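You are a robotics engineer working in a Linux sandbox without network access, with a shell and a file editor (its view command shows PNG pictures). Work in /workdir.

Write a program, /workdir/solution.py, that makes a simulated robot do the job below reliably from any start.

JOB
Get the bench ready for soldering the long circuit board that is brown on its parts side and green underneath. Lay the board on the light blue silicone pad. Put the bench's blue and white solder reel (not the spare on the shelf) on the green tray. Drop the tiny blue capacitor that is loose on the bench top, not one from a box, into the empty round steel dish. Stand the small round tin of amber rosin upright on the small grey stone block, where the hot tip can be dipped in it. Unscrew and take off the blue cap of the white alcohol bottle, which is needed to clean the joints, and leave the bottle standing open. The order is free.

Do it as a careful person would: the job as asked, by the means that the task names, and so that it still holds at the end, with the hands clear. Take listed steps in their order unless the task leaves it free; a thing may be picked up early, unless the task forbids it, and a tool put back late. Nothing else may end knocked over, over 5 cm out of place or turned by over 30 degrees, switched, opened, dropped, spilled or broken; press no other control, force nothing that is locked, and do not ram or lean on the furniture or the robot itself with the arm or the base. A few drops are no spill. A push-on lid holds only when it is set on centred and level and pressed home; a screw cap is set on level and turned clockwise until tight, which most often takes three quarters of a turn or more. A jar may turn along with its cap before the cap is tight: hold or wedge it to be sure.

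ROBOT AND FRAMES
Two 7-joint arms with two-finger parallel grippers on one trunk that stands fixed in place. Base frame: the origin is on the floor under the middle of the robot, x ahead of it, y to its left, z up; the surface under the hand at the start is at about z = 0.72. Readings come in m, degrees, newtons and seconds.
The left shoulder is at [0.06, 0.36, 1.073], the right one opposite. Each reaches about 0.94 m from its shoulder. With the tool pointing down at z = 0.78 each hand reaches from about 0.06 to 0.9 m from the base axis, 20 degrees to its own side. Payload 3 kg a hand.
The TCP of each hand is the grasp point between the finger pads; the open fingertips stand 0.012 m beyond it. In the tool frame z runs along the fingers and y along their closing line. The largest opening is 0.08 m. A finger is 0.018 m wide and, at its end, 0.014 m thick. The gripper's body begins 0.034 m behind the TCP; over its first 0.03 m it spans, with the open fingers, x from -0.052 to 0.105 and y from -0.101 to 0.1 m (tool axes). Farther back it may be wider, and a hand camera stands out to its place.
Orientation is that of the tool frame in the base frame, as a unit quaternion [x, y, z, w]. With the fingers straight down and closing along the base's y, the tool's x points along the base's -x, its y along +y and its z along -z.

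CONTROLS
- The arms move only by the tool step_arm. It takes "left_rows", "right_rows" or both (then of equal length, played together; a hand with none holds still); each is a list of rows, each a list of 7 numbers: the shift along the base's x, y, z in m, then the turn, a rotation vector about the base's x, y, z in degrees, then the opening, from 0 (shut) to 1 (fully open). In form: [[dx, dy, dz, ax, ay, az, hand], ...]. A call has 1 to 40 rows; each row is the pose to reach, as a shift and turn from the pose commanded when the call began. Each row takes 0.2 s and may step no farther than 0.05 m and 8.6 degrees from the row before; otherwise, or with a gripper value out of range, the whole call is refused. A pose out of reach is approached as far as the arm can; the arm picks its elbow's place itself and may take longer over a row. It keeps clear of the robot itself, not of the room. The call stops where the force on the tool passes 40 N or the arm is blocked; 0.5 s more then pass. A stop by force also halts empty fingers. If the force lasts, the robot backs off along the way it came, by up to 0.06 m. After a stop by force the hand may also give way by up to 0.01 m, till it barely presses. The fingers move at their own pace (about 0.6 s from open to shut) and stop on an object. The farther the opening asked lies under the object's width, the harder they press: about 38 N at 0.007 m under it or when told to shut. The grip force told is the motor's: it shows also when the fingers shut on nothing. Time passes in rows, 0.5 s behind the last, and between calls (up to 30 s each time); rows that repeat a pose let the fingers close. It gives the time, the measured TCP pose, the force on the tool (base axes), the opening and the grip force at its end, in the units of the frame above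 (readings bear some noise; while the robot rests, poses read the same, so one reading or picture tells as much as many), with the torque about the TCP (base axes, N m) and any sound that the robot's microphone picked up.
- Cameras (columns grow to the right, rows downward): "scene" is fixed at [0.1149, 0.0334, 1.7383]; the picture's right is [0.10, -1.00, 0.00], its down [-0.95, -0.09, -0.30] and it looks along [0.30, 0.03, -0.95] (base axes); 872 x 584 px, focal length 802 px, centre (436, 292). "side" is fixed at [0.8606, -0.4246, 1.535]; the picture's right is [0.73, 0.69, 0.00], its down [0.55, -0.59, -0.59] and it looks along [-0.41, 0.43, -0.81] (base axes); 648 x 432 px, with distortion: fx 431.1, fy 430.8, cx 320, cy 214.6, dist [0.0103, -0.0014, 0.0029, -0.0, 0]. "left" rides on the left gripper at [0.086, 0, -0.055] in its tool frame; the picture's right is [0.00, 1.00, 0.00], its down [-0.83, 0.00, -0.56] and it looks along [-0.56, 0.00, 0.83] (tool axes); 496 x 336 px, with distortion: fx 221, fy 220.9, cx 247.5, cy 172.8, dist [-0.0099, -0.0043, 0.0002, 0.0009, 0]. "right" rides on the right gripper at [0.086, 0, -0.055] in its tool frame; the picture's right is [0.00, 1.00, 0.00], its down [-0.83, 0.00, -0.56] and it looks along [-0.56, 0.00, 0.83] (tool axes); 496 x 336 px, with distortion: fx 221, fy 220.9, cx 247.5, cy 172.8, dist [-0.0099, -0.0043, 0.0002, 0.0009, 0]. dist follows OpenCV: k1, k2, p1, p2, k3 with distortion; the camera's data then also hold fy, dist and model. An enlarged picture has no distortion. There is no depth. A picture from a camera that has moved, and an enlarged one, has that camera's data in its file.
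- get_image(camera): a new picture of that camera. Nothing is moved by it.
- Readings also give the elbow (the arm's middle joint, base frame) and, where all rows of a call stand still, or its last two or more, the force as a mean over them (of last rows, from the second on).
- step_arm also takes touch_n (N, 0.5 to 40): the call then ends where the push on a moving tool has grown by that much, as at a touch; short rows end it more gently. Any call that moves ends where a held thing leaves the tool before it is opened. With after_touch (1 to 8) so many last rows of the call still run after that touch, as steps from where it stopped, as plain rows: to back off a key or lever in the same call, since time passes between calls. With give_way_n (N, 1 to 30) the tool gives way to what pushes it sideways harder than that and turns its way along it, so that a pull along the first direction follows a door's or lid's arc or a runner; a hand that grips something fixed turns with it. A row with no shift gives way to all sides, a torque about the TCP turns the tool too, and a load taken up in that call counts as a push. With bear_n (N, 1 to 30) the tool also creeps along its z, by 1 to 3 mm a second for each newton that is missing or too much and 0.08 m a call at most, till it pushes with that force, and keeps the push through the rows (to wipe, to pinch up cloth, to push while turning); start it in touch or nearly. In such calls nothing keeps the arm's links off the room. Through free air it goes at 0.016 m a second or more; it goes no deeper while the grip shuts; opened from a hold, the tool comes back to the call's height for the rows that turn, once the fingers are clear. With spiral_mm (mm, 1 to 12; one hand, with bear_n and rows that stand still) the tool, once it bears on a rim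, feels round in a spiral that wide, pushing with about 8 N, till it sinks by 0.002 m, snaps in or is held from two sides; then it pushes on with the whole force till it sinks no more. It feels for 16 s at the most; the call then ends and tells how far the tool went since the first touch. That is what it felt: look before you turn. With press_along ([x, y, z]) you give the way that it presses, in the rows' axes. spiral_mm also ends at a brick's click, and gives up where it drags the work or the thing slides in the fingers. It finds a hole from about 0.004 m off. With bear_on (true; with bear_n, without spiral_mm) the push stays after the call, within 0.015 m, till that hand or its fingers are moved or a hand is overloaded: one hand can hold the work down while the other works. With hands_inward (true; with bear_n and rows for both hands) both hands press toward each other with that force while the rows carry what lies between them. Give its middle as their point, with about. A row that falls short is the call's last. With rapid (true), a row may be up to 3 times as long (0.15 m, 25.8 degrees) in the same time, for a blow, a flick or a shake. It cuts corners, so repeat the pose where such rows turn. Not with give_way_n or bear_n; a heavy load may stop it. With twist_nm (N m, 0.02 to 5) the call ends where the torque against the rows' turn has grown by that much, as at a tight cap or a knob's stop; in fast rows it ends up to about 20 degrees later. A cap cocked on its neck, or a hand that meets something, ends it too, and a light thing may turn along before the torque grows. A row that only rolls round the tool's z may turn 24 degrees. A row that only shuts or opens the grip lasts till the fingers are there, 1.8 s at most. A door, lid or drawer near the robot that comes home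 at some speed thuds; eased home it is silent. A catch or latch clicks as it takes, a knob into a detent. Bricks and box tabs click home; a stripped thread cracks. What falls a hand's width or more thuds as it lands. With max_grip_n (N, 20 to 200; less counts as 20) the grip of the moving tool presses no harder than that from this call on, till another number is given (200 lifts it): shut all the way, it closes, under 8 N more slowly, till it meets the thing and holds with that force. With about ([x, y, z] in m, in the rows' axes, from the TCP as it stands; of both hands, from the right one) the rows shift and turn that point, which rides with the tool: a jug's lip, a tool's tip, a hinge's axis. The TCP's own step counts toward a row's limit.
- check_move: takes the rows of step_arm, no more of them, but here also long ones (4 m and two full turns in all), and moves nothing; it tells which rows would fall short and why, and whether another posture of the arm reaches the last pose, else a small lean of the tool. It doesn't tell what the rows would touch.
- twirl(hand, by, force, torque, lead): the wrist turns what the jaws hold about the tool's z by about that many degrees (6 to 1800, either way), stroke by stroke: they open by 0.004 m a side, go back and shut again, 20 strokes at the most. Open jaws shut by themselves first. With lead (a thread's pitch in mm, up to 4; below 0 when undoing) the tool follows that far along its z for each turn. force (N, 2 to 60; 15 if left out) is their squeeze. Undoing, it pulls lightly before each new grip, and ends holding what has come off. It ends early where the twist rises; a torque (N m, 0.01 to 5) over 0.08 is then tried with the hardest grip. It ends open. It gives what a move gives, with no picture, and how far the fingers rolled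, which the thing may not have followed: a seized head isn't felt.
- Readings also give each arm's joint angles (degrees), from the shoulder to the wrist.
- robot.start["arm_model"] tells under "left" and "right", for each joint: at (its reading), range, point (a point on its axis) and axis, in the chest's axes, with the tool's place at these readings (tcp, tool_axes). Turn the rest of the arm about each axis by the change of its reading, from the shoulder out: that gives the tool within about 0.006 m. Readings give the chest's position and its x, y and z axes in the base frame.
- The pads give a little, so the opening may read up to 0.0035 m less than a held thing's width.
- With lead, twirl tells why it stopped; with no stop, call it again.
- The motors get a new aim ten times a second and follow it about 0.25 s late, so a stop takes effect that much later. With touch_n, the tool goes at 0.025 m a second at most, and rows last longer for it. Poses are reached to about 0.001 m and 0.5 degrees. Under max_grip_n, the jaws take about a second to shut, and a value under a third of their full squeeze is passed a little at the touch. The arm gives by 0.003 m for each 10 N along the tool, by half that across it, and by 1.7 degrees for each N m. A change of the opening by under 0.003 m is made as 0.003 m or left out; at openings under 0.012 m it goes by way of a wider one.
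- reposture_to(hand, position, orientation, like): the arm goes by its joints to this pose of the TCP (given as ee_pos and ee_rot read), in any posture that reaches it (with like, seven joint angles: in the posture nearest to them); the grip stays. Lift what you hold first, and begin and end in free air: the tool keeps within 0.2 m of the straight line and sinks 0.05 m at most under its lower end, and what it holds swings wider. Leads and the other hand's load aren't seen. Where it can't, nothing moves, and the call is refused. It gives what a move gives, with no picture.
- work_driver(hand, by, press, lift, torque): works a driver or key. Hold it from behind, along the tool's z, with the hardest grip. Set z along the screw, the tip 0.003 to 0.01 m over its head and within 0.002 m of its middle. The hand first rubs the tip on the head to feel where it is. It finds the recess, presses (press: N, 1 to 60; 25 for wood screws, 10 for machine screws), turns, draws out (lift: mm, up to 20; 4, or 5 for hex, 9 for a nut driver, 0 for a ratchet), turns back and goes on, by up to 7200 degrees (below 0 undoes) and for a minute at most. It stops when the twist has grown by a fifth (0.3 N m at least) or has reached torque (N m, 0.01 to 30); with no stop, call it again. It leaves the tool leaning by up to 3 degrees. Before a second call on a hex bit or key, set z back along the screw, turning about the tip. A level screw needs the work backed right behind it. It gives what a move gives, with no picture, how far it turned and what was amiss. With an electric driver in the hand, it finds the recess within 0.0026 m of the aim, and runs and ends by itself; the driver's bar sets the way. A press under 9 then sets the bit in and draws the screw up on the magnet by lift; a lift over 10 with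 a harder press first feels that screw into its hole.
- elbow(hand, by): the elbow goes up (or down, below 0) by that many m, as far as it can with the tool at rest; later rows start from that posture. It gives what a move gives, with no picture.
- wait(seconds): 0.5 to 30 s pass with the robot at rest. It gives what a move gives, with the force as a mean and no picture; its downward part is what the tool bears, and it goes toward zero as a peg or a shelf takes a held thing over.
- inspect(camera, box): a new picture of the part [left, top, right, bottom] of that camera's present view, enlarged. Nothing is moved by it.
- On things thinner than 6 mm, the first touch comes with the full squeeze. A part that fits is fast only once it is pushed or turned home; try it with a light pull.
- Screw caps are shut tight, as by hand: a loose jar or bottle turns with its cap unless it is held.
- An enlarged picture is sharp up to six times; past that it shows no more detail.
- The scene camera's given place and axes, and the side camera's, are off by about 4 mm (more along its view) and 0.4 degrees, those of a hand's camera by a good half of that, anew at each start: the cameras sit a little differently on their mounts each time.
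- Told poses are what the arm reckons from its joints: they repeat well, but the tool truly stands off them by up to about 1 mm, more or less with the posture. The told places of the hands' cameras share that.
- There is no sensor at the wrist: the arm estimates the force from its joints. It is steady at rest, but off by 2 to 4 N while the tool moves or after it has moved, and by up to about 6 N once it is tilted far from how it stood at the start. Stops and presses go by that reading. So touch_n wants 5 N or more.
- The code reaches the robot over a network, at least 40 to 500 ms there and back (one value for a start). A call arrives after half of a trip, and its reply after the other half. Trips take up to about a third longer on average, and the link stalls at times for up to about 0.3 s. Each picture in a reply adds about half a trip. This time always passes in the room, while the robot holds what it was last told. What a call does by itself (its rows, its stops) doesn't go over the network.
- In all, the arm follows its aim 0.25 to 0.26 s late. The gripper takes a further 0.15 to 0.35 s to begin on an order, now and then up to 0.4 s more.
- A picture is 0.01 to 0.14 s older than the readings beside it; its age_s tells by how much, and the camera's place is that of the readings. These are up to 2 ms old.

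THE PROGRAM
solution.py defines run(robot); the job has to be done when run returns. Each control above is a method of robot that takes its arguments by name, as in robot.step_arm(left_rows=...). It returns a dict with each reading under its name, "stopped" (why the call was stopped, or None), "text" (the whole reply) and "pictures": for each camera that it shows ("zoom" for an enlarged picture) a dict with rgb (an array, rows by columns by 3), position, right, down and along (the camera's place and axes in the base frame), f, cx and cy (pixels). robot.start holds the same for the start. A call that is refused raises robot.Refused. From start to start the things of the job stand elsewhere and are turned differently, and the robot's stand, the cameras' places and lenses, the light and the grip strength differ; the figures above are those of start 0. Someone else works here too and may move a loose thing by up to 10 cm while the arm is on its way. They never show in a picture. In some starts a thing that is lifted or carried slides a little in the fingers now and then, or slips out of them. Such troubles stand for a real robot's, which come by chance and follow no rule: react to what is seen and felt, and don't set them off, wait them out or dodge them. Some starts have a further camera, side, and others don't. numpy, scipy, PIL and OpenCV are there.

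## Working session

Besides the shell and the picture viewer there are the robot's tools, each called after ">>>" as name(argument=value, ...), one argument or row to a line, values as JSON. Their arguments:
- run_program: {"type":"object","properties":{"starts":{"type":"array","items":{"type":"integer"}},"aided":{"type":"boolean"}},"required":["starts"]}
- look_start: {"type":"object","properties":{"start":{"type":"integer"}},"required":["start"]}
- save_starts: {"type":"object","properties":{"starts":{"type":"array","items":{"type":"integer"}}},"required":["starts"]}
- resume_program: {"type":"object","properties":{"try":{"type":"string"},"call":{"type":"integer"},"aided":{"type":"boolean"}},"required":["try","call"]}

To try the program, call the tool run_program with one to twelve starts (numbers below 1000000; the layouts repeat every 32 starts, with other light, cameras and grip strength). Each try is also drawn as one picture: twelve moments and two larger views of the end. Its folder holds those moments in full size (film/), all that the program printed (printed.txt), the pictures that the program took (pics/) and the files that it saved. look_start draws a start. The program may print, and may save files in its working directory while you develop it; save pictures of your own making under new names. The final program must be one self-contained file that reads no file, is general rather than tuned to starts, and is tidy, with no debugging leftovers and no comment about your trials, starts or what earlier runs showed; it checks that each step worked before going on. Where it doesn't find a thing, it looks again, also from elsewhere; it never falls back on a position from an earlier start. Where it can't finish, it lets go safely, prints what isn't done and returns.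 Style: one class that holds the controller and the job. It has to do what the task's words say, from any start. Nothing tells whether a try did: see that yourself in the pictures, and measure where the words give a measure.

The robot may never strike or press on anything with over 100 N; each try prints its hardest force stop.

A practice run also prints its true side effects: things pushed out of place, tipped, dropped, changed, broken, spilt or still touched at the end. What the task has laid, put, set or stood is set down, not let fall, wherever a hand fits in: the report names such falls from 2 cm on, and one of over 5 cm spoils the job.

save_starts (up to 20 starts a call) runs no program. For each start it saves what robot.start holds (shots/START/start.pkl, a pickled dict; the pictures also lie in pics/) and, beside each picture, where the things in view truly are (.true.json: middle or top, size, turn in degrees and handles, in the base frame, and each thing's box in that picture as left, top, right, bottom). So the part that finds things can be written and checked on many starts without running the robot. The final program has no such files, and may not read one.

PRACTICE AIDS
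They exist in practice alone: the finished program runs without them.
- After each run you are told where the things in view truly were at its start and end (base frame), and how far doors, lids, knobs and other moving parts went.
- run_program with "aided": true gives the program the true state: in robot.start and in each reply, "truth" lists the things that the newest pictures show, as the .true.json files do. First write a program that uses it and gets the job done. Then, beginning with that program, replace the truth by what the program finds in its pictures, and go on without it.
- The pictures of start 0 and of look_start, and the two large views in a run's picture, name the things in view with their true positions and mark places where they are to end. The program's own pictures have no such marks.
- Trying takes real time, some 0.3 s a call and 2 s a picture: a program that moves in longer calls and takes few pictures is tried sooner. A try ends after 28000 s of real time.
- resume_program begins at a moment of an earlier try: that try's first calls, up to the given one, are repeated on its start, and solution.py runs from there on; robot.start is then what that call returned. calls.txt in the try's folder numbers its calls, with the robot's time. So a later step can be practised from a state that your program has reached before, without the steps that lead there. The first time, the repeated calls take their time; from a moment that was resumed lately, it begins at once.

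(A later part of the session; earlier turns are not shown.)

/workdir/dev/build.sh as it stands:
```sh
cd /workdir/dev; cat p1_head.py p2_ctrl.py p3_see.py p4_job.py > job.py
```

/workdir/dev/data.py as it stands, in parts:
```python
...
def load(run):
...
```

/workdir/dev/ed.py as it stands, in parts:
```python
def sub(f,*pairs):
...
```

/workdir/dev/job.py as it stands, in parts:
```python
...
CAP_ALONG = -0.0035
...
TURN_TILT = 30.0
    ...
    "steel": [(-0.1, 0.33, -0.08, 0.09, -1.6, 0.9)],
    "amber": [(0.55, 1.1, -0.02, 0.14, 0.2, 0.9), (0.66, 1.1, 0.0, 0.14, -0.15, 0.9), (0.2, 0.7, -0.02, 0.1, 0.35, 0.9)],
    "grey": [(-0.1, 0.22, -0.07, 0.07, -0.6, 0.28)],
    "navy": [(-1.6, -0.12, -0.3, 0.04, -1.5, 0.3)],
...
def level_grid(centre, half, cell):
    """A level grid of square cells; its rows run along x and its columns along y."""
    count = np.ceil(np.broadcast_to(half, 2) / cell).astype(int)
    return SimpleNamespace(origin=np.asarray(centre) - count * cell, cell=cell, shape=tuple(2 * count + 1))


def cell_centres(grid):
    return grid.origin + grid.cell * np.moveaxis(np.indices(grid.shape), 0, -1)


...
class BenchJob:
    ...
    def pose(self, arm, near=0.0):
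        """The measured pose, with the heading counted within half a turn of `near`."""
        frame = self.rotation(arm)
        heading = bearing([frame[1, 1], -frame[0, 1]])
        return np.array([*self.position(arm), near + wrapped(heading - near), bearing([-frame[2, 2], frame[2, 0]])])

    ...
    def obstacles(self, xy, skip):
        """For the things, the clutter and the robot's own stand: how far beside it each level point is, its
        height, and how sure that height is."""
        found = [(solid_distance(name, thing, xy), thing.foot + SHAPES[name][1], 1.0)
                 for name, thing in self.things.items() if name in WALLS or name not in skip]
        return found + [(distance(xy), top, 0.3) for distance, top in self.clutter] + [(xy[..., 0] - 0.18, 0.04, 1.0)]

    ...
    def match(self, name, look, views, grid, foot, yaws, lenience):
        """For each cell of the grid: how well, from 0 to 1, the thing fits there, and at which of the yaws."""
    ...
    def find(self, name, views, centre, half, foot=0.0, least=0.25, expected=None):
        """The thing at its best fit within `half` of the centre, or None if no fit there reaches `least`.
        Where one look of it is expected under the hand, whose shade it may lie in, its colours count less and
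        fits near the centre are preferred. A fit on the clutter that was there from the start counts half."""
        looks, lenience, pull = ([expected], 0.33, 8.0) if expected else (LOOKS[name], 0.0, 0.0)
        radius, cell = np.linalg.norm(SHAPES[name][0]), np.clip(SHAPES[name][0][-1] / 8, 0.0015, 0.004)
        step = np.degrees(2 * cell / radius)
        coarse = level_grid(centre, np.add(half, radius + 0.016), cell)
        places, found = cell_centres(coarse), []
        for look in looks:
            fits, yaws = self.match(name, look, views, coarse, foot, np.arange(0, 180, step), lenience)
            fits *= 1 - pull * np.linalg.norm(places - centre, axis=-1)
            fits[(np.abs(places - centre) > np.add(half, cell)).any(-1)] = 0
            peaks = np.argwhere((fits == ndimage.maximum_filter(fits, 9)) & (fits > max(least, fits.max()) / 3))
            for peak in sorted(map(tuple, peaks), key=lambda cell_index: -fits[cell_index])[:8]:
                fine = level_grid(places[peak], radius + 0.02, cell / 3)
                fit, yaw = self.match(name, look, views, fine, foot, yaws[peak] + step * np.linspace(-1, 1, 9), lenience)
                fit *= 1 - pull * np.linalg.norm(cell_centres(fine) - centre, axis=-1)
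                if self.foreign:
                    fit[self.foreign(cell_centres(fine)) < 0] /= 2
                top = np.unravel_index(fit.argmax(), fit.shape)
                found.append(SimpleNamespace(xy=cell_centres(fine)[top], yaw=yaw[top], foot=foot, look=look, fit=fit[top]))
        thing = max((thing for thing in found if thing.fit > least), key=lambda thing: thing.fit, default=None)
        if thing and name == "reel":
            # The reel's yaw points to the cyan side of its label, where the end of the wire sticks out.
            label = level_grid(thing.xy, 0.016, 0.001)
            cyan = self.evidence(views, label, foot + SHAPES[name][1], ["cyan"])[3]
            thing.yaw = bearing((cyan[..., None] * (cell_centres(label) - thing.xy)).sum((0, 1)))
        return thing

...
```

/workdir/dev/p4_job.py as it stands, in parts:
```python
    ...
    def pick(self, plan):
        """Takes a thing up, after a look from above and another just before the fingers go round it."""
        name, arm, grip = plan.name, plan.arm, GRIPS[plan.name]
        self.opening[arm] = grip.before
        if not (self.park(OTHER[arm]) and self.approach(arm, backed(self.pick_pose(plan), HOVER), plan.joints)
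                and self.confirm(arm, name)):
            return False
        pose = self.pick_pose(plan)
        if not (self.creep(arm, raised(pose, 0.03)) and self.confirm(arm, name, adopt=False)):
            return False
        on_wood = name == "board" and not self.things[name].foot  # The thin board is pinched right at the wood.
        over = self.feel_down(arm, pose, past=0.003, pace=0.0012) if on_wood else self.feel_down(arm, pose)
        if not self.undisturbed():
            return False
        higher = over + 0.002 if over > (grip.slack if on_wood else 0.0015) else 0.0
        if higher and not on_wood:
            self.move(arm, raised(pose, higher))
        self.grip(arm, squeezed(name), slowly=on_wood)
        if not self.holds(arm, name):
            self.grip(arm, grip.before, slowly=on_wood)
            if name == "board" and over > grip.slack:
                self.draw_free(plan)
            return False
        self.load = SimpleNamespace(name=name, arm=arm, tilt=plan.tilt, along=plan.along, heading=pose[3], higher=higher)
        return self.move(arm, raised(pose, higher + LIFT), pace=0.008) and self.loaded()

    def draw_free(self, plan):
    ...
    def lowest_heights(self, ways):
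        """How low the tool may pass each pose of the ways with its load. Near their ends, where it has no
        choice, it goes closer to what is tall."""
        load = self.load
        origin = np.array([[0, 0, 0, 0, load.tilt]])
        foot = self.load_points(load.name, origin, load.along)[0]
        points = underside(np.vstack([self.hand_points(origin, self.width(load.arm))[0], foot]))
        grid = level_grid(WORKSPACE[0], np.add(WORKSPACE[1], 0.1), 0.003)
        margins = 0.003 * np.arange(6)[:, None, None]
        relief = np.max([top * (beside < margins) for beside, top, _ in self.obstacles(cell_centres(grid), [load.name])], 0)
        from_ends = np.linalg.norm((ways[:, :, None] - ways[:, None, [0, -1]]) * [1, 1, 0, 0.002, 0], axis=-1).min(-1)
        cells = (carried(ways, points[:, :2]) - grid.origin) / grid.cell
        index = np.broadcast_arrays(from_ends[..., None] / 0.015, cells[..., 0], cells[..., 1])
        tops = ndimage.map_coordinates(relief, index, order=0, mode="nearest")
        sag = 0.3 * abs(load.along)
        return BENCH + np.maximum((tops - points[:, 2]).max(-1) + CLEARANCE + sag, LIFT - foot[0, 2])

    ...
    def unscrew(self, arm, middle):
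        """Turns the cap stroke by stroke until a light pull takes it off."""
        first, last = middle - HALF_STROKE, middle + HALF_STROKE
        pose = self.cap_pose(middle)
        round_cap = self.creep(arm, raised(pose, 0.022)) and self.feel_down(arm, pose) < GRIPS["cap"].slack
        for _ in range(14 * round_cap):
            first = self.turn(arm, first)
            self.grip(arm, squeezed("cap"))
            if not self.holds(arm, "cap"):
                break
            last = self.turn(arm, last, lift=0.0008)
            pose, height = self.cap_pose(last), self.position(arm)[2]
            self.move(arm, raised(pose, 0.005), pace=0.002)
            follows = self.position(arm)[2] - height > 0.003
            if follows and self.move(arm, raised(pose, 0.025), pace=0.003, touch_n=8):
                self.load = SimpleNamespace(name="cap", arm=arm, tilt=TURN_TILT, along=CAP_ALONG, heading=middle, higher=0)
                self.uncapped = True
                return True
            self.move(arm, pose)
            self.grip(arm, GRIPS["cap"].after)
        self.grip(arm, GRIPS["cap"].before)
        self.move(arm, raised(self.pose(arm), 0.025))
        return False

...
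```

View /workdir/runs/038_start283/film.png

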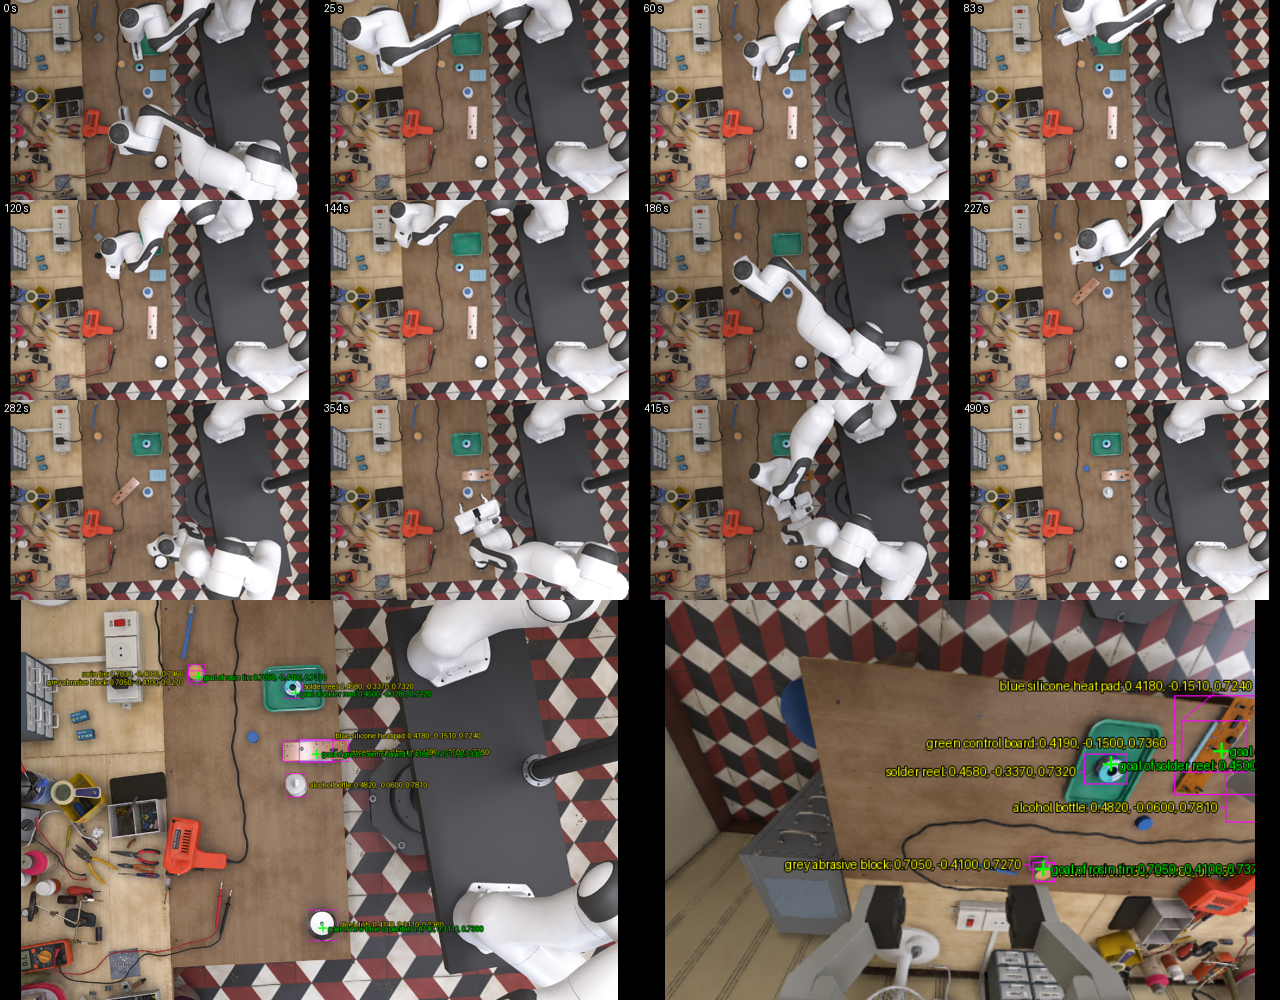

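```bash
cd /workdir/dev; python - <<'E'
from ed import sub
sub('p3_see.py',('''                fine = level_grid(places[peak], radius + 0.02, cell / 3)
                fit, yaw = self.match(name, look, views, fine, foot, yaws[peak] + step * np.linspace(-1, 1, 9), lenience)
                fit *= 1 - pull * np.linalg.norm(cell_centres(fine) - centre, axis=-1)
                if self.foreign:
                    fit[self.foreign(cell_centres(fine)) < 0] /= 2
                top = np.unravel_index(fit.argmax(), fit.shape)
                found.append(SimpleNamespace(xy=cell_centres(fine)[top], yaw=yaw[top], foot=foot, look=look, fit=fit[top]))
''','''                fine = level_grid(places[peak], radius + 0.02, cell / 3)
                cells, turns = cell_centres(fine), yaws[peak] + step * np.linspace(-1, 1, 9)
                fit, yaw = self.match(name, look, views, fine, foot, turns, lenience)
                fit *= 1 - pull * np.linalg.norm(cells - centre, axis=-1)
                if self.foreign:
                    fit[self.foreign(cells) < 0] /= 2
                top = np.unravel_index(fit.argmax(), fit.shape)
                found.append(SimpleNamespace(xy=cells[top], yaw=yaw[top], foot=foot, look=look, fit=fit[top]))
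'''))
sub('p4_job.py',('''        relief = np.max([top * (beside < margins) for beside, top, _ in self.obstacles(cell_centres(grid), [load.name])], 0)
''','''        obstacles = self.obstacles(cell_centres(grid), [load.name])
        relief = np.max([top * (beside < margins) for beside, top, _ in obstacles], 0)
'''),
('''                self.load = SimpleNamespace(name="cap", arm=arm, tilt=TURN_TILT, along=CAP_ALONG, heading=middle, higher=0)
''','''                self.load = SimpleNamespace(
                    name="cap", arm=arm, tilt=TURN_TILT, along=CAP_ALONG, heading=middle, higher=0.0)
'''),
('''        self.load = SimpleNamespace(name=name, arm=arm, tilt=plan.tilt, along=plan.along, heading=pose[3], higher=higher)
''','''        self.load = SimpleNamespace(
            name=name, arm=arm, tilt=plan.tilt, along=plan.along, heading=pose[3], higher=higher)
'''))
sub('p1_head.py',('''(0.66, 1.1, 0.0, 0.14, -0.15, 0.9), (0.2, 0.7''','''(0.66, 1.1, 0.0, 0.14, -0.15, 0.9),
              (0.2, 0.7'''))
E
sh build.sh; mkdir -p v6; cp p?_*.py job.py v6/; cp job.py ../solution.py; cd ..; python -c "import solution"; awk 'length>120' solution.py; diff dev/v5/job.py solution.py | wc -l
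```

```text
35
```

>>> run_program(
  starts=[267,268,269,270,271,272,273,274,275,276],
)

```text
start 267: the program ran to its end; ended at 349 s after 195 calls; force stops 0; side effects: none; picture: runs/039_start267/film.png
truly, at the start (base frame, m): green control board middle [0.425, 0.125, 0.728], turned -62.0 degrees; blue silicone heat pad middle [0.427, -0.118, 0.724], turned 176.0 degrees; solder reel middle [0.531, -0.14, 0.73], turned -15.0 degrees; green tray top [0.474, -0.283, 0.722], turned 7.0 degrees; new blue capacitor middle [0.341, 0.146, 0.726], turned -163.0 degrees; steel dish middle [0.47, 0.291, 0.736], turned -153.0 degrees; rosin tin middle [0.809, -0.225, 0.732], turned -155.0 degrees; grey abrasive block middle [0.912, -0.094, 0.727], turned -7.0 degrees; alcohol bottle middle [0.54, 0.032, 0.781], turned -17.0 degrees; alcohol bottle cap middle [0.54, 0.032, 0.838], turned -17.0 degrees; bulged capacitor middle [0.436, 0.09, 0.728], turned -62.0 degrees; green tray middle [0.474, -0.283, 0.727], turned 7.0 degrees; gun trigger middle [0.688, 0.221, 0.746], slid to -0.0 (shut 0.0, open 0.005); red test probe middle [0.632, 0.314, 0.725], turned -92.0 degrees; black test probe middle [0.612, 0.332, 0.725], turned -99.0 degrees; soldering gun middle [0.7, 0.211, 0.746], turned 85.0 degrees
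truly, at the end (base frame, m): green control board middle [0.426, -0.118, 0.736], turned -95.0 degrees; blue silicone heat pad middle [0.427, -0.118, 0.724], turned 176.0 degrees; solder reel middle [0.485, -0.288, 0.732], turned -34.0 degrees; green tray top [0.474, -0.283, 0.722], turned 7.0 degrees; new blue capacitor middle [0.471, 0.291, 0.73], turned 146.0 degrees; steel dish middle [0.47, 0.291, 0.736], turned -153.0 degrees; rosin tin middle [0.912, -0.094, 0.746], turned -125.0 degrees; grey abrasive block middle [0.912, -0.094, 0.727], turned -7.0 degrees; alcohol bottle middle [0.54, 0.032, 0.781], turned -17.0 degrees
truly, parts that move: gun trigger slides from 0 (shut) to 5 (open) mm: -0 at the start, -0 to -0 on the way, -0 at the end; right crocodile clip turns from 0 (shut) to 24 (open) degrees: -0 at the start, -0 to -0 on the way, -0 at the end; right clip arm turns from 0 (shut) to 60 (open) degrees: -0 at the start, -0 to -0 on the way, -0 at the end; long-nose pliers handle turns from 0 (shut) to 38 (open) degrees: -0 at the start, -0 to -0 on the way, -0 at the end; red socket switch turns from -12 (shut) to 12 (open) degrees: 12 at the start, 12 to 12 on the way, 12 at the end; tweezers leg turns from 0 (shut) to 3 (open) degrees: -0 at the start, -0 to -0 on the way, -0 at the end
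The bench is ready.

start 268: the program ran to its end; ended at 377 s after 203 calls; force stops 0; side effects: none; picture: runs/039_start268/film.png
truly, at the start (base frame, m): green control board middle [0.42, 0.075, 0.728], turned -95.0 degrees; blue silicone heat pad middle [0.471, -0.188, 0.724], turned 14.0 degrees; solder reel middle [0.503, 0.005, 0.73], turned 103.0 degrees; green tray top [0.363, -0.341, 0.722], turned -5.0 degrees; new blue capacitor middle [0.354, 0.155, 0.726], turned 31.0 degrees; steel dish middle [0.413, 0.28, 0.736], turned -177.0 degrees; rosin tin middle [0.609, -0.185, 0.732], turned -9.0 degrees; grey abrasive block middle [0.687, -0.252, 0.727], turned -141.0 degrees; alcohol bottle middle [0.315, 0.096, 0.781], turned 129.0 degrees; black test probe middle [0.623, 0.233, 0.725], turned -111.0 degrees; red test probe middle [0.639, 0.211, 0.725], turned -104.0 degrees; gun trigger middle [0.675, 0.108, 0.746], slid to -0.0 (shut 0.0, open 0.005); soldering gun cord middle [0.587, -0.4, 0.725]; alcohol bottle cap middle [0.315, 0.096, 0.838], turned 129.0 degrees; soldering gun middle [0.684, 0.096, 0.746], turned 73.0 degrees; bulged capacitor middle [0.411, 0.04, 0.728], turned -95.0 degrees
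truly, at the end (base frame, m): green control board middle [0.471, -0.187, 0.736], turned -92.0 degrees; blue silicone heat pad middle [0.471, -0.188, 0.724], turned 14.0 degrees; solder reel middle [0.371, -0.333, 0.732], turned 49.0 degrees; green tray top [0.363, -0.341, 0.722], turned -5.0 degrees; new blue capacitor middle [0.413, 0.279, 0.73], turned 61.0 degrees; steel dish middle [0.413, 0.28, 0.736], turned -177.0 degrees; rosin tin middle [0.687, -0.251, 0.746], turned -24.0 degrees; grey abrasive block middle [0.687, -0.252, 0.727], turned -141.0 degrees; alcohol bottle middle [0.315, 0.097, 0.781], turned 127.0 degrees
truly, parts that move: gun trigger slides from 0 (shut) to 5 (open) mm: -0 at the start, -0 to -0 on the way, -0 at the end; right crocodile clip turns from 0 (shut) to 24 (open) degrees: -0 at the start, -0 to -0 on the way, -0 at the end; left crocodile clip turns from 0 (shut) to 24 (open) degrees: -0 at the start, -0 to -0 on the way, -0 at the end; right clip arm turns from 0 (shut) to 60 (open) degrees: -0 at the start, -0 to -0 on the way, -0 at the end; left clip arm turns from 0 (shut) to 60 (open) degrees: -0 at the start, -0 to -0 on the way, -0 at the end; tweezers leg turns from 0 (shut) to 3 (open) degrees: -0 at the start, -0 to -0 on the way, -0 at the end
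The bench is ready.

start 269: the program ran to its end; ended at 364 s after 198 calls; force stops 0; side effects: none; picture: runs/039_start269/film.png
truly, at the start (base frame, m): green control board middle [0.513, 0.065, 0.728], turned -48.0 degrees; blue silicone heat pad middle [0.393, -0.147, 0.724], turned 134.0 degrees; solder reel middle [0.515, -0.179, 0.73], turned 29.0 degrees; green tray top [0.426, -0.332, 0.722], turned -6.0 degrees; new blue capacitor middle [0.399, 0.073, 0.726], turned 177.0 degrees; steel dish middle [0.438, 0.333, 0.736], turned -151.0 degrees; rosin tin middle [0.808, -0.203, 0.732], turned 128.0 degrees; grey abrasive block middle [0.697, -0.112, 0.727], turned -34.0 degrees; alcohol bottle middle [0.544, -0.096, 0.781], turned 3.0 degrees; alcohol bottle cap middle [0.544, -0.096, 0.838], turned 3.0 degrees; green tray middle [0.426, -0.332, 0.727], turned -6.0 degrees; bulged capacitor middle [0.533, 0.034, 0.728], turned -48.0 degrees; soldering gun cord middle [0.649, -0.395, 0.725]; gun trigger middle [0.747, 0.112, 0.746], slid to -0.0 (shut 0.0, open 0.005); black test probe middle [0.698, 0.237, 0.725], turned -112.0 degrees; red test probe middle [0.714, 0.215, 0.725], turned -105.0 degrees
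truly, at the end (base frame, m): green control board middle [0.393, -0.148, 0.736], turned -136.0 degrees; blue silicone heat pad middle [0.393, -0.147, 0.724], turned 134.0 degrees; solder reel middle [0.431, -0.322, 0.732], turned 60.0 degrees; green tray top [0.426, -0.332, 0.722], turned -6.0 degrees; new blue capacitor middle [0.439, 0.333, 0.73], turned -154.0 degrees; steel dish middle [0.438, 0.333, 0.736], turned -151.0 degrees; rosin tin middle [0.696, -0.111, 0.746], turned 158.0 degrees; grey abrasive block middle [0.697, -0.112, 0.727], turned -34.0 degrees; alcohol bottle middle [0.542, -0.097, 0.781], turned 1.0 degrees
truly, parts that move: gun trigger slides from 0 (shut) to 5 (open) mm: -0 at the start, -0 to -0 on the way, -0 at the end; tweezers leg turns from 0 (shut) to 3 (open) degrees: -0 at the start, -0 to -0 on the way, -0 at the end
The bench is ready.

start 270: the program ran to its end; ended at 393 s after 199 calls; force stops 0; side effects: none; picture: runs/039_start270/film.png
truly, at the start (base frame, m): green control board middle [0.355, 0.332, 0.728], turned 96.0 degrees; blue silicone heat pad middle [0.459, -0.055, 0.724], turned -72.0 degrees; solder reel middle [0.479, 0.054, 0.73], turned 66.0 degrees; green tray top [0.468, -0.299, 0.722], turned 4.0 degrees; new blue capacitor middle [0.452, 0.362, 0.726], turned -58.0 degrees; steel dish middle [0.508, 0.2, 0.736], turned -178.0 degrees; rosin tin middle [0.66, -0.161, 0.732], turned 7.0 degrees; grey abrasive block middle [0.757, -0.231, 0.727], turned -74.0 degrees; alcohol bottle middle [0.375, 0.025, 0.781], turned -169.0 degrees; black test probe middle [0.632, 0.309, 0.725], turned -102.0 degrees; red test probe middle [0.652, 0.291, 0.725], turned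 -95.0 degrees; gun trigger middle [0.703, 0.195, 0.746], slid to -0.0 (shut 0.0, open 0.005); soldering gun cord middle [0.698, -0.321, 0.725]; bulged capacitor middle [0.357, 0.368, 0.728], turned 96.0 degrees; green tray middle [0.468, -0.299, 0.727], turned 4.0 degrees; soldering gun middle [0.715, 0.184, 0.746], turned 83.0 degrees
truly, at the end (base frame, m): green control board middle [0.459, -0.056, 0.736], turned 4.0 degrees; blue silicone heat pad middle [0.459, -0.055, 0.724], turned -72.0 degrees; solder reel middle [0.47, -0.287, 0.732], turned 76.0 degrees; green tray top [0.468, -0.299, 0.722], turned 4.0 degrees; new blue capacitor middle [0.507, 0.2, 0.73], turned -72.0 degrees; steel dish middle [0.508, 0.2, 0.736], turned -178.0 degrees; rosin tin middle [0.757, -0.23, 0.746], turned -8.0 degrees; grey abrasive block middle [0.758, -0.231, 0.727], turned -74.0 degrees; alcohol bottle middle [0.374, 0.025, 0.781], turned -169.0 degrees
truly, parts that move: gun trigger slides from 0 (shut) to 5 (open) mm: -0 at the start, -0 to -0 on the way, -0 at the end; right crocodile clip turns from 0 (shut) to 24 (open) degrees: -0 at the start, -0 to -0 on the way, -0 at the end; right clip arm turns from 0 (shut) to 60 (open) degrees: -0 at the start, -0 to -0 on the way, -0 at the end; long-nose pliers handle turns from 0 (shut) to 38 (open) degrees: -0 at the start, -0 to -0 on the way, -0 at the end; tweezers leg turns from 0 (shut) to 3 (open) degrees: -0 at the start, -0 to -0 on the way, -0 at the end; red socket switch turns from -12 (shut) to 12 (open) degrees: 12 at the start, 12 to 12 on the way, 12 at the end
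The bench is ready.

start 271: the program ran to its end; ended at 346 s after 200 calls; force stops 0; side effects: none; picture: runs/039_start271/film.png
truly, at the start (base frame, m): green control board middle [0.517, 0.182, 0.728], turned -51.0 degrees; blue silicone heat pad middle [0.503, -0.08, 0.724], turned 11.0 degrees; solder reel middle [0.622, -0.089, 0.73], turned 28.0 degrees; green tray top [0.555, -0.295, 0.722], turned 3.0 degrees; new blue capacitor middle [0.59, 0.411, 0.726], turned -148.0 degrees; steel dish middle [0.462, 0.366, 0.736], turned 160.0 degrees; rosin tin middle [0.905, -0.122, 0.732], turned -95.0 degrees; grey abrasive block middle [0.687, -0.348, 0.727], turned -100.0 degrees; alcohol bottle middle [0.641, -0.176, 0.781], turned -178.0 degrees; alcohol bottle cap middle [0.641, -0.176, 0.838], turned -178.0 degrees; green tray middle [0.555, -0.295, 0.727], turned 3.0 degrees; soldering gun cord middle [0.785, -0.321, 0.725]; bulged capacitor middle [0.535, 0.15, 0.728], turned -51.0 degrees; black test probe middle [0.73, 0.311, 0.725], turned -103.0 degrees; gun trigger middle [0.799, 0.195, 0.746], slid to -0.0 (shut 0.0, open 0.005); red test probe middle [0.75, 0.291, 0.725], turned -96.0 degrees
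truly, at the end (base frame, m): green control board middle [0.504, -0.081, 0.736], turned -79.0 degrees; blue silicone heat pad middle [0.503, -0.08, 0.724], turned 11.0 degrees; solder reel middle [0.564, -0.287, 0.732], turned 44.0 degrees; green tray top [0.555, -0.295, 0.722], turned 3.0 degrees; new blue capacitor middle [0.462, 0.364, 0.73], turned -149.0 degrees; steel dish middle [0.462, 0.366, 0.736], turned 160.0 degrees; rosin tin middle [0.688, -0.347, 0.746], turned -80.0 degrees; grey abrasive block middle [0.687, -0.348, 0.727], turned -100.0 degrees; alcohol bottle middle [0.642, -0.176, 0.781], turned -177.0 degrees
truly, parts that move: gun trigger slides from 0 (shut) to 5 (open) mm: -0 at the start, -0 to -0 on the way, -0 at the end; tweezers leg turns from 0 (shut) to 3 (open) degrees: -0 at the start, -0 to -0 on the way, -0 at the end; red socket switch turns from -12 (shut) to 12 (open) degrees: 12 at the start, 12 to 12 on the way, 12 at the end
The bench is ready.

start 272: the program ran to its end; ended at 440 s after 235 calls; force stops 0; side effects: none; picture: runs/039_start272/film.png
truly, at the start (base frame, m): green control board middle [0.489, 0.052, 0.728], turned 58.0 degrees; blue silicone heat pad middle [0.337, 0.077, 0.724], turned -96.0 degrees; solder reel middle [0.491, -0.115, 0.73], turned 149.0 degrees; green tray top [0.412, -0.313, 0.722], turned -1.0 degrees; new blue capacitor middle [0.539, 0.198, 0.726], turned -103.0 degrees; steel dish middle [0.39, 0.278, 0.736], turned -58.0 degrees; rosin tin middle [0.641, -0.135, 0.732], turned -99.0 degrees; grey abrasive block middle [0.523, -0.425, 0.727], turned -168.0 degrees; alcohol bottle middle [0.35, -0.043, 0.781], turned -74.0 degrees; gun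 trigger middle [0.689, 0.159, 0.746], slid to -0.0 (shut 0.0, open 0.005); soldering gun middle [0.7, 0.147, 0.746], turned 78.0 degrees; red test probe middle [0.646, 0.258, 0.725], turned -100.0 degrees; black test probe middle [0.628, 0.279, 0.725], turned -107.0 degrees; bulged capacitor middle [0.514, 0.079, 0.728], turned 58.0 degrees; green tray middle [0.412, -0.313, 0.727], turned -1.0 degrees; blue screwdriver middle [0.858, 0.166, 0.726], turned -7.0 degrees
truly, at the end (base frame, m): green control board middle [0.337, 0.076, 0.736], turned 174.0 degrees; blue silicone heat pad middle [0.337, 0.077, 0.724], turned -95.0 degrees; solder reel middle [0.406, -0.306, 0.732], turned 135.0 degrees; green tray top [0.412, -0.313, 0.722], turned -1.0 degrees; new blue capacitor middle [0.391, 0.277, 0.73], turned -88.0 degrees; steel dish middle [0.39, 0.279, 0.736], turned -58.0 degrees; rosin tin middle [0.523, -0.423, 0.746], turned -129.0 degrees; grey abrasive block middle [0.523, -0.425, 0.727], turned -168.0 degrees; alcohol bottle middle [0.35, -0.043, 0.781], turned -74.0 degrees
truly, parts that move: gun trigger slides from 0 (shut) to 5 (open) mm: -0 at the start, -0 to -0 on the way, -0 at the end; right crocodile clip turns from 0 (shut) to 24 (open) degrees: -0 at the start, -0 to -0 on the way, -0 at the end; right clip arm turns from 0 (shut) to 60 (open) degrees: -0 at the start, -0 to -0 on the way, -0 at the end; left crocodile clip turns from 0 (shut) to 24 (open) degrees: -0 at the start, -0 to -0 on the way, -0 at the end; tweezers leg turns from 0 (shut) to 3 (open) degrees: -0 at the start, -0 to -0 on the way, -0 at the end; red socket switch turns from -12 (shut) to 12 (open) degrees: 12 at the start, 12 to 12 on the way, 12 at the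 end
The bench is ready.

start 273: the program ran to its end; ended at 491 s after 243 calls; force stops 0; side effects: none; picture: runs/039_start273/film.png
truly, at the start (base frame, m): green control board middle [0.336, 0.195, 0.728], turned 88.0 degrees; blue silicone heat pad middle [0.395, -0.047, 0.724], turned -96.0 degrees; solder reel middle [0.425, -0.15, 0.73], turned 62.0 degrees; green tray top [0.48, -0.284, 0.722], turned 6.0 degrees; new blue capacitor middle [0.401, 0.321, 0.726], turned 35.0 degrees; steel dish middle [0.529, 0.181, 0.736], turned -173.0 degrees; rosin tin middle [0.83, -0.084, 0.732], turned 7.0 degrees; grey abrasive block middle [0.921, -0.191, 0.727], turned 52.0 degrees; alcohol bottle middle [0.555, -0.033, 0.781], turned 167.0 degrees; green tray middle [0.48, -0.284, 0.727], turned 6.0 degrees; soldering gun cord middle [0.711, -0.298, 0.725]; black test probe middle [0.623, 0.33, 0.725], turned -100.0 degrees; red test probe middle [0.643, 0.312, 0.725], turned -93.0 degrees; alcohol bottle cap middle [0.555, -0.033, 0.838], turned 167.0 degrees; gun trigger middle [0.698, 0.218, 0.746], slid to -0.0 (shut 0.0, open 0.005); bulged capacitor middle [0.343, 0.231, 0.728], turned 88.0 degrees
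truly, at the end (base frame, m): green control board middle [0.396, -0.048, 0.736], turned -5.0 degrees; blue silicone heat pad middle [0.395, -0.047, 0.724], turned -96.0 degrees; solder reel middle [0.488, -0.277, 0.732], turned 54.0 degrees; green tray top [0.48, -0.284, 0.722], turned 6.0 degrees; new blue capacitor middle [0.529, 0.18, 0.73], turned 26.0 degrees; steel dish middle [0.529, 0.181, 0.736], turned -173.0 degrees; rosin tin middle [0.918, -0.19, 0.746], turned 8.0 degrees; grey abrasive block middle [0.921, -0.191, 0.727], turned 52.0 degrees; alcohol bottle middle [0.556, -0.033, 0.781], turned 167.0 degrees
truly, parts that move: gun trigger slides from 0 (shut) to 5 (open) mm: -0 at the start, -0 to -0 on the way, -0 at the end; right crocodile clip turns from 0 (shut) to 24 (open) degrees: -0 at the start, -0 to -0 on the way, -0 at the end; right clip arm turns from 0 (shut) to 60 (open) degrees: -0 at the start, -0 to -0 on the way, -0 at the end; long-nose pliers handle turns from 0 (shut) to 38 (open) degrees: -0 at the start, -0 to -0 on the way, -0 at the end; tweezers leg turns from 0 (shut) to 3 (open) degrees: -0 at the start, -0 to -0 on the way, -0 at the end; red socket switch turns from -12 (shut) to 12 (open) degrees: 12 at the start, 12 to 12 on the way, 12 at the end
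The bench is ready.

start 274: the program ran to its end; ended at 345 s after 193 calls; force stops 0; side effects: none; picture: runs/039_start274/film.png
truly, at the start (base frame, m): green control board middle [0.376, 0.091, 0.728], turned -87.0 degrees; blue silicone heat pad middle [0.423, -0.138, 0.724], turned 23.0 degrees; solder reel middle [0.54, -0.107, 0.73], turned -64.0 degrees; green tray top [0.466, -0.271, 0.722], turned 2.0 degrees; new blue capacitor middle [0.521, 0.164, 0.726], turned -108.0 degrees; steel dish middle [0.365, 0.258, 0.736], turned 17.0 degrees; rosin tin middle [0.738, -0.247, 0.732], turned -133.0 degrees; grey abrasive block middle [0.766, -0.169, 0.727], turned 162.0 degrees; alcohol bottle middle [0.539, -0.011, 0.781], turned 135.0 degrees; alcohol bottle cap middle [0.539, -0.011, 0.838], turned 135.0 degrees; green tray middle [0.466, -0.271, 0.727], turned 2.0 degrees; soldering gun cord middle [0.696, -0.301, 0.725]; gun trigger middle [0.719, 0.215, 0.746], slid to -0.0 (shut 0.0, open 0.005); soldering gun middle [0.73, 0.204, 0.746], turned 81.0 degrees; bulged capacitor middle [0.371, 0.055, 0.728], turned -87.0 degrees; red test probe middle [0.67, 0.312, 0.725], turned -97.0 degrees
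truly, at the end (base frame, m): green control board middle [0.424, -0.136, 0.736], turned -22.0 degrees; blue silicone heat pad middle [0.423, -0.137, 0.724], turned 23.0 degrees; solder reel middle [0.467, -0.281, 0.732], turned -87.0 degrees; green tray top [0.466, -0.271, 0.722], turned 2.0 degrees; new blue capacitor middle [0.366, 0.259, 0.73], turned -94.0 degrees; steel dish middle [0.365, 0.258, 0.736], turned 17.0 degrees; rosin tin middle [0.765, -0.167, 0.746], turned -133.0 degrees; grey abrasive block middle [0.766, -0.169, 0.727], turned 162.0 degrees; alcohol bottle middle [0.54, -0.013, 0.781], turned 141.0 degrees
truly, parts that move: gun trigger slides from 0 (shut) to 5 (open) mm: -0 at the start, -0 to -0 on the way, -0 at the end; right crocodile clip turns from 0 (shut) to 24 (open) degrees: -0 at the start, -0 to -0 on the way, -0 at the end; right clip arm turns from 0 (shut) to 60 (open) degrees: -0 at the start, -0 to -0 on the way, -0 at the end; red socket switch turns from -12 (shut) to 12 (open) degrees: 12 at the start, 12 to 12 on the way, 12 at the end; tweezers leg turns from 0 (shut) to 3 (open) degrees: -0 at the start, -0 to -0 on the way, -0 at the end
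The bench is ready.

start 275: the program ran to its end; ended at 372 s after 198 calls; force stops 0; side effects: none; picture: runs/039_start275/film.png
truly, at the start (base frame, m): green control board middle [0.502, 0.237, 0.728], turned -180.0 degrees; blue silicone heat pad middle [0.444, -0.014, 0.724], turned -64.0 degrees; solder reel middle [0.468, -0.139, 0.73], turned 145.0 degrees; green tray top [0.507, -0.256, 0.722], turned 6.0 degrees; new blue capacitor middle [0.36, 0.224, 0.726], turned -137.0 degrees; steel dish middle [0.511, 0.367, 0.736], turned 147.0 degrees; rosin tin middle [0.573, -0.104, 0.732], turned -161.0 degrees; grey abrasive block middle [0.714, -0.282, 0.727], turned 97.0 degrees; alcohol bottle middle [0.396, 0.095, 0.781], turned -25.0 degrees; bulged capacitor middle [0.466, 0.243, 0.728], turned -180.0 degrees; alcohol bottle cap middle [0.396, 0.095, 0.838], turned -25.0 degrees; black test probe middle [0.652, 0.358, 0.725], turned -100.0 degrees; red test probe middle [0.672, 0.34, 0.725], turned -93.0 degrees; gun trigger middle [0.727, 0.246, 0.746], slid to -0.0 (shut 0.0, open 0.005); green tray middle [0.507, -0.256, 0.727], turned 6.0 degrees; soldering gun middle [0.739, 0.235, 0.746], turned 84.0 degrees
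truly, at the end (base frame, m): green control board middle [0.445, -0.014, 0.736], turned 161.0 degrees; blue silicone heat pad middle [0.444, -0.014, 0.724], turned -64.0 degrees; solder reel middle [0.5, -0.249, 0.732], turned 140.0 degrees; green tray top [0.507, -0.256, 0.722], turned 6.0 degrees; new blue capacitor middle [0.512, 0.366, 0.73], turned -107.0 degrees; steel dish middle [0.511, 0.367, 0.736], turned 147.0 degrees; rosin tin middle [0.713, -0.282, 0.746], turned -176.0 degrees; grey abrasive block middle [0.714, -0.282, 0.727], turned 97.0 degrees; alcohol bottle middle [0.396, 0.094, 0.781], turned -27.0 degrees
truly, parts that move: gun trigger slides from 0 (shut) to 5 (open) mm: -0 at the start, -0 to -0 on the way, -0 at the end; tweezers leg turns from 0 (shut) to 3 (open) degrees: -0 at the start, -0 to -0 on the way, -0 at the end; right crocodile clip turns from 0 (shut) to 24 (open) degrees: -0 at the start, -0 to -0 on the way, -0 at the end; red socket switch turns from -12 (shut) to 12 (open) degrees: 12 at the start, 12 to 12 on the way, 12 at the end
The bench is ready.

start 276: the program ran to its end; ended at 455 s after 229 calls; force stops 0; side effects: none; picture: runs/039_start276/film.png
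truly, at the start (base frame, m): green control board middle [0.536, 0.135, 0.728], turned 24.0 degrees; blue silicone heat pad middle [0.563, -0.121, 0.724], turned -125.0 degrees; solder reel middle [0.681, -0.132, 0.73], turned -90.0 degrees; green tray top [0.643, -0.285, 0.722], turned 7.0 degrees; new blue capacitor middle [0.612, 0.242, 0.726], turned -11.0 degrees; steel dish middle [0.688, 0.282, 0.736], turned 106.0 degrees; rosin tin middle [0.833, 0.029, 0.732], turned -45.0 degrees; grey abrasive block middle [0.77, -0.343, 0.727], turned -3.0 degrees; alcohol bottle middle [0.571, 0.028, 0.781], turned -14.0 degrees; green tray middle [0.643, -0.285, 0.727], turned 7.0 degrees; alcohol bottle cap middle [0.571, 0.028, 0.838], turned -14.0 degrees; bulged capacitor middle [0.571, 0.144, 0.728], turned 24.0 degrees; soldering gun cord middle [0.874, -0.297, 0.725]; black test probe middle [0.778, 0.33, 0.725], turned -99.0 degrees; red test probe middle [0.799, 0.312, 0.725], turned -92.0 degrees; gun trigger middle [0.855, 0.219, 0.746], slid to -0.0 (shut 0.0, open 0.005)
truly, at the end (base frame, m): green control board middle [0.561, -0.119, 0.736], turned -36.0 degrees; blue silicone heat pad middle [0.563, -0.121, 0.724], turned -125.0 degrees; solder reel middle [0.638, -0.298, 0.732], turned -107.0 degrees; green tray top [0.643, -0.285, 0.722], turned 7.0 degrees; new blue capacitor middle [0.717, 0.36, 0.73], turned -12.0 degrees; steel dish middle [0.717, 0.359, 0.736], turned 105.0 degrees; rosin tin middle [0.769, -0.342, 0.746], turned -75.0 degrees; grey abrasive block middle [0.771, -0.343, 0.727], turned -3.0 degrees; alcohol bottle middle [0.571, 0.029, 0.781], turned -13.0 degrees
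truly, parts that move: gun trigger slides from 0 (shut) to 5 (open) mm: -0 at the start, -0 to -0 on the way, -0 at the end; red socket switch turns from -12 (shut) to 12 (open) degrees: 12 at the start, 12 to 12 on the way, 12 at the end
The bench is ready.
```

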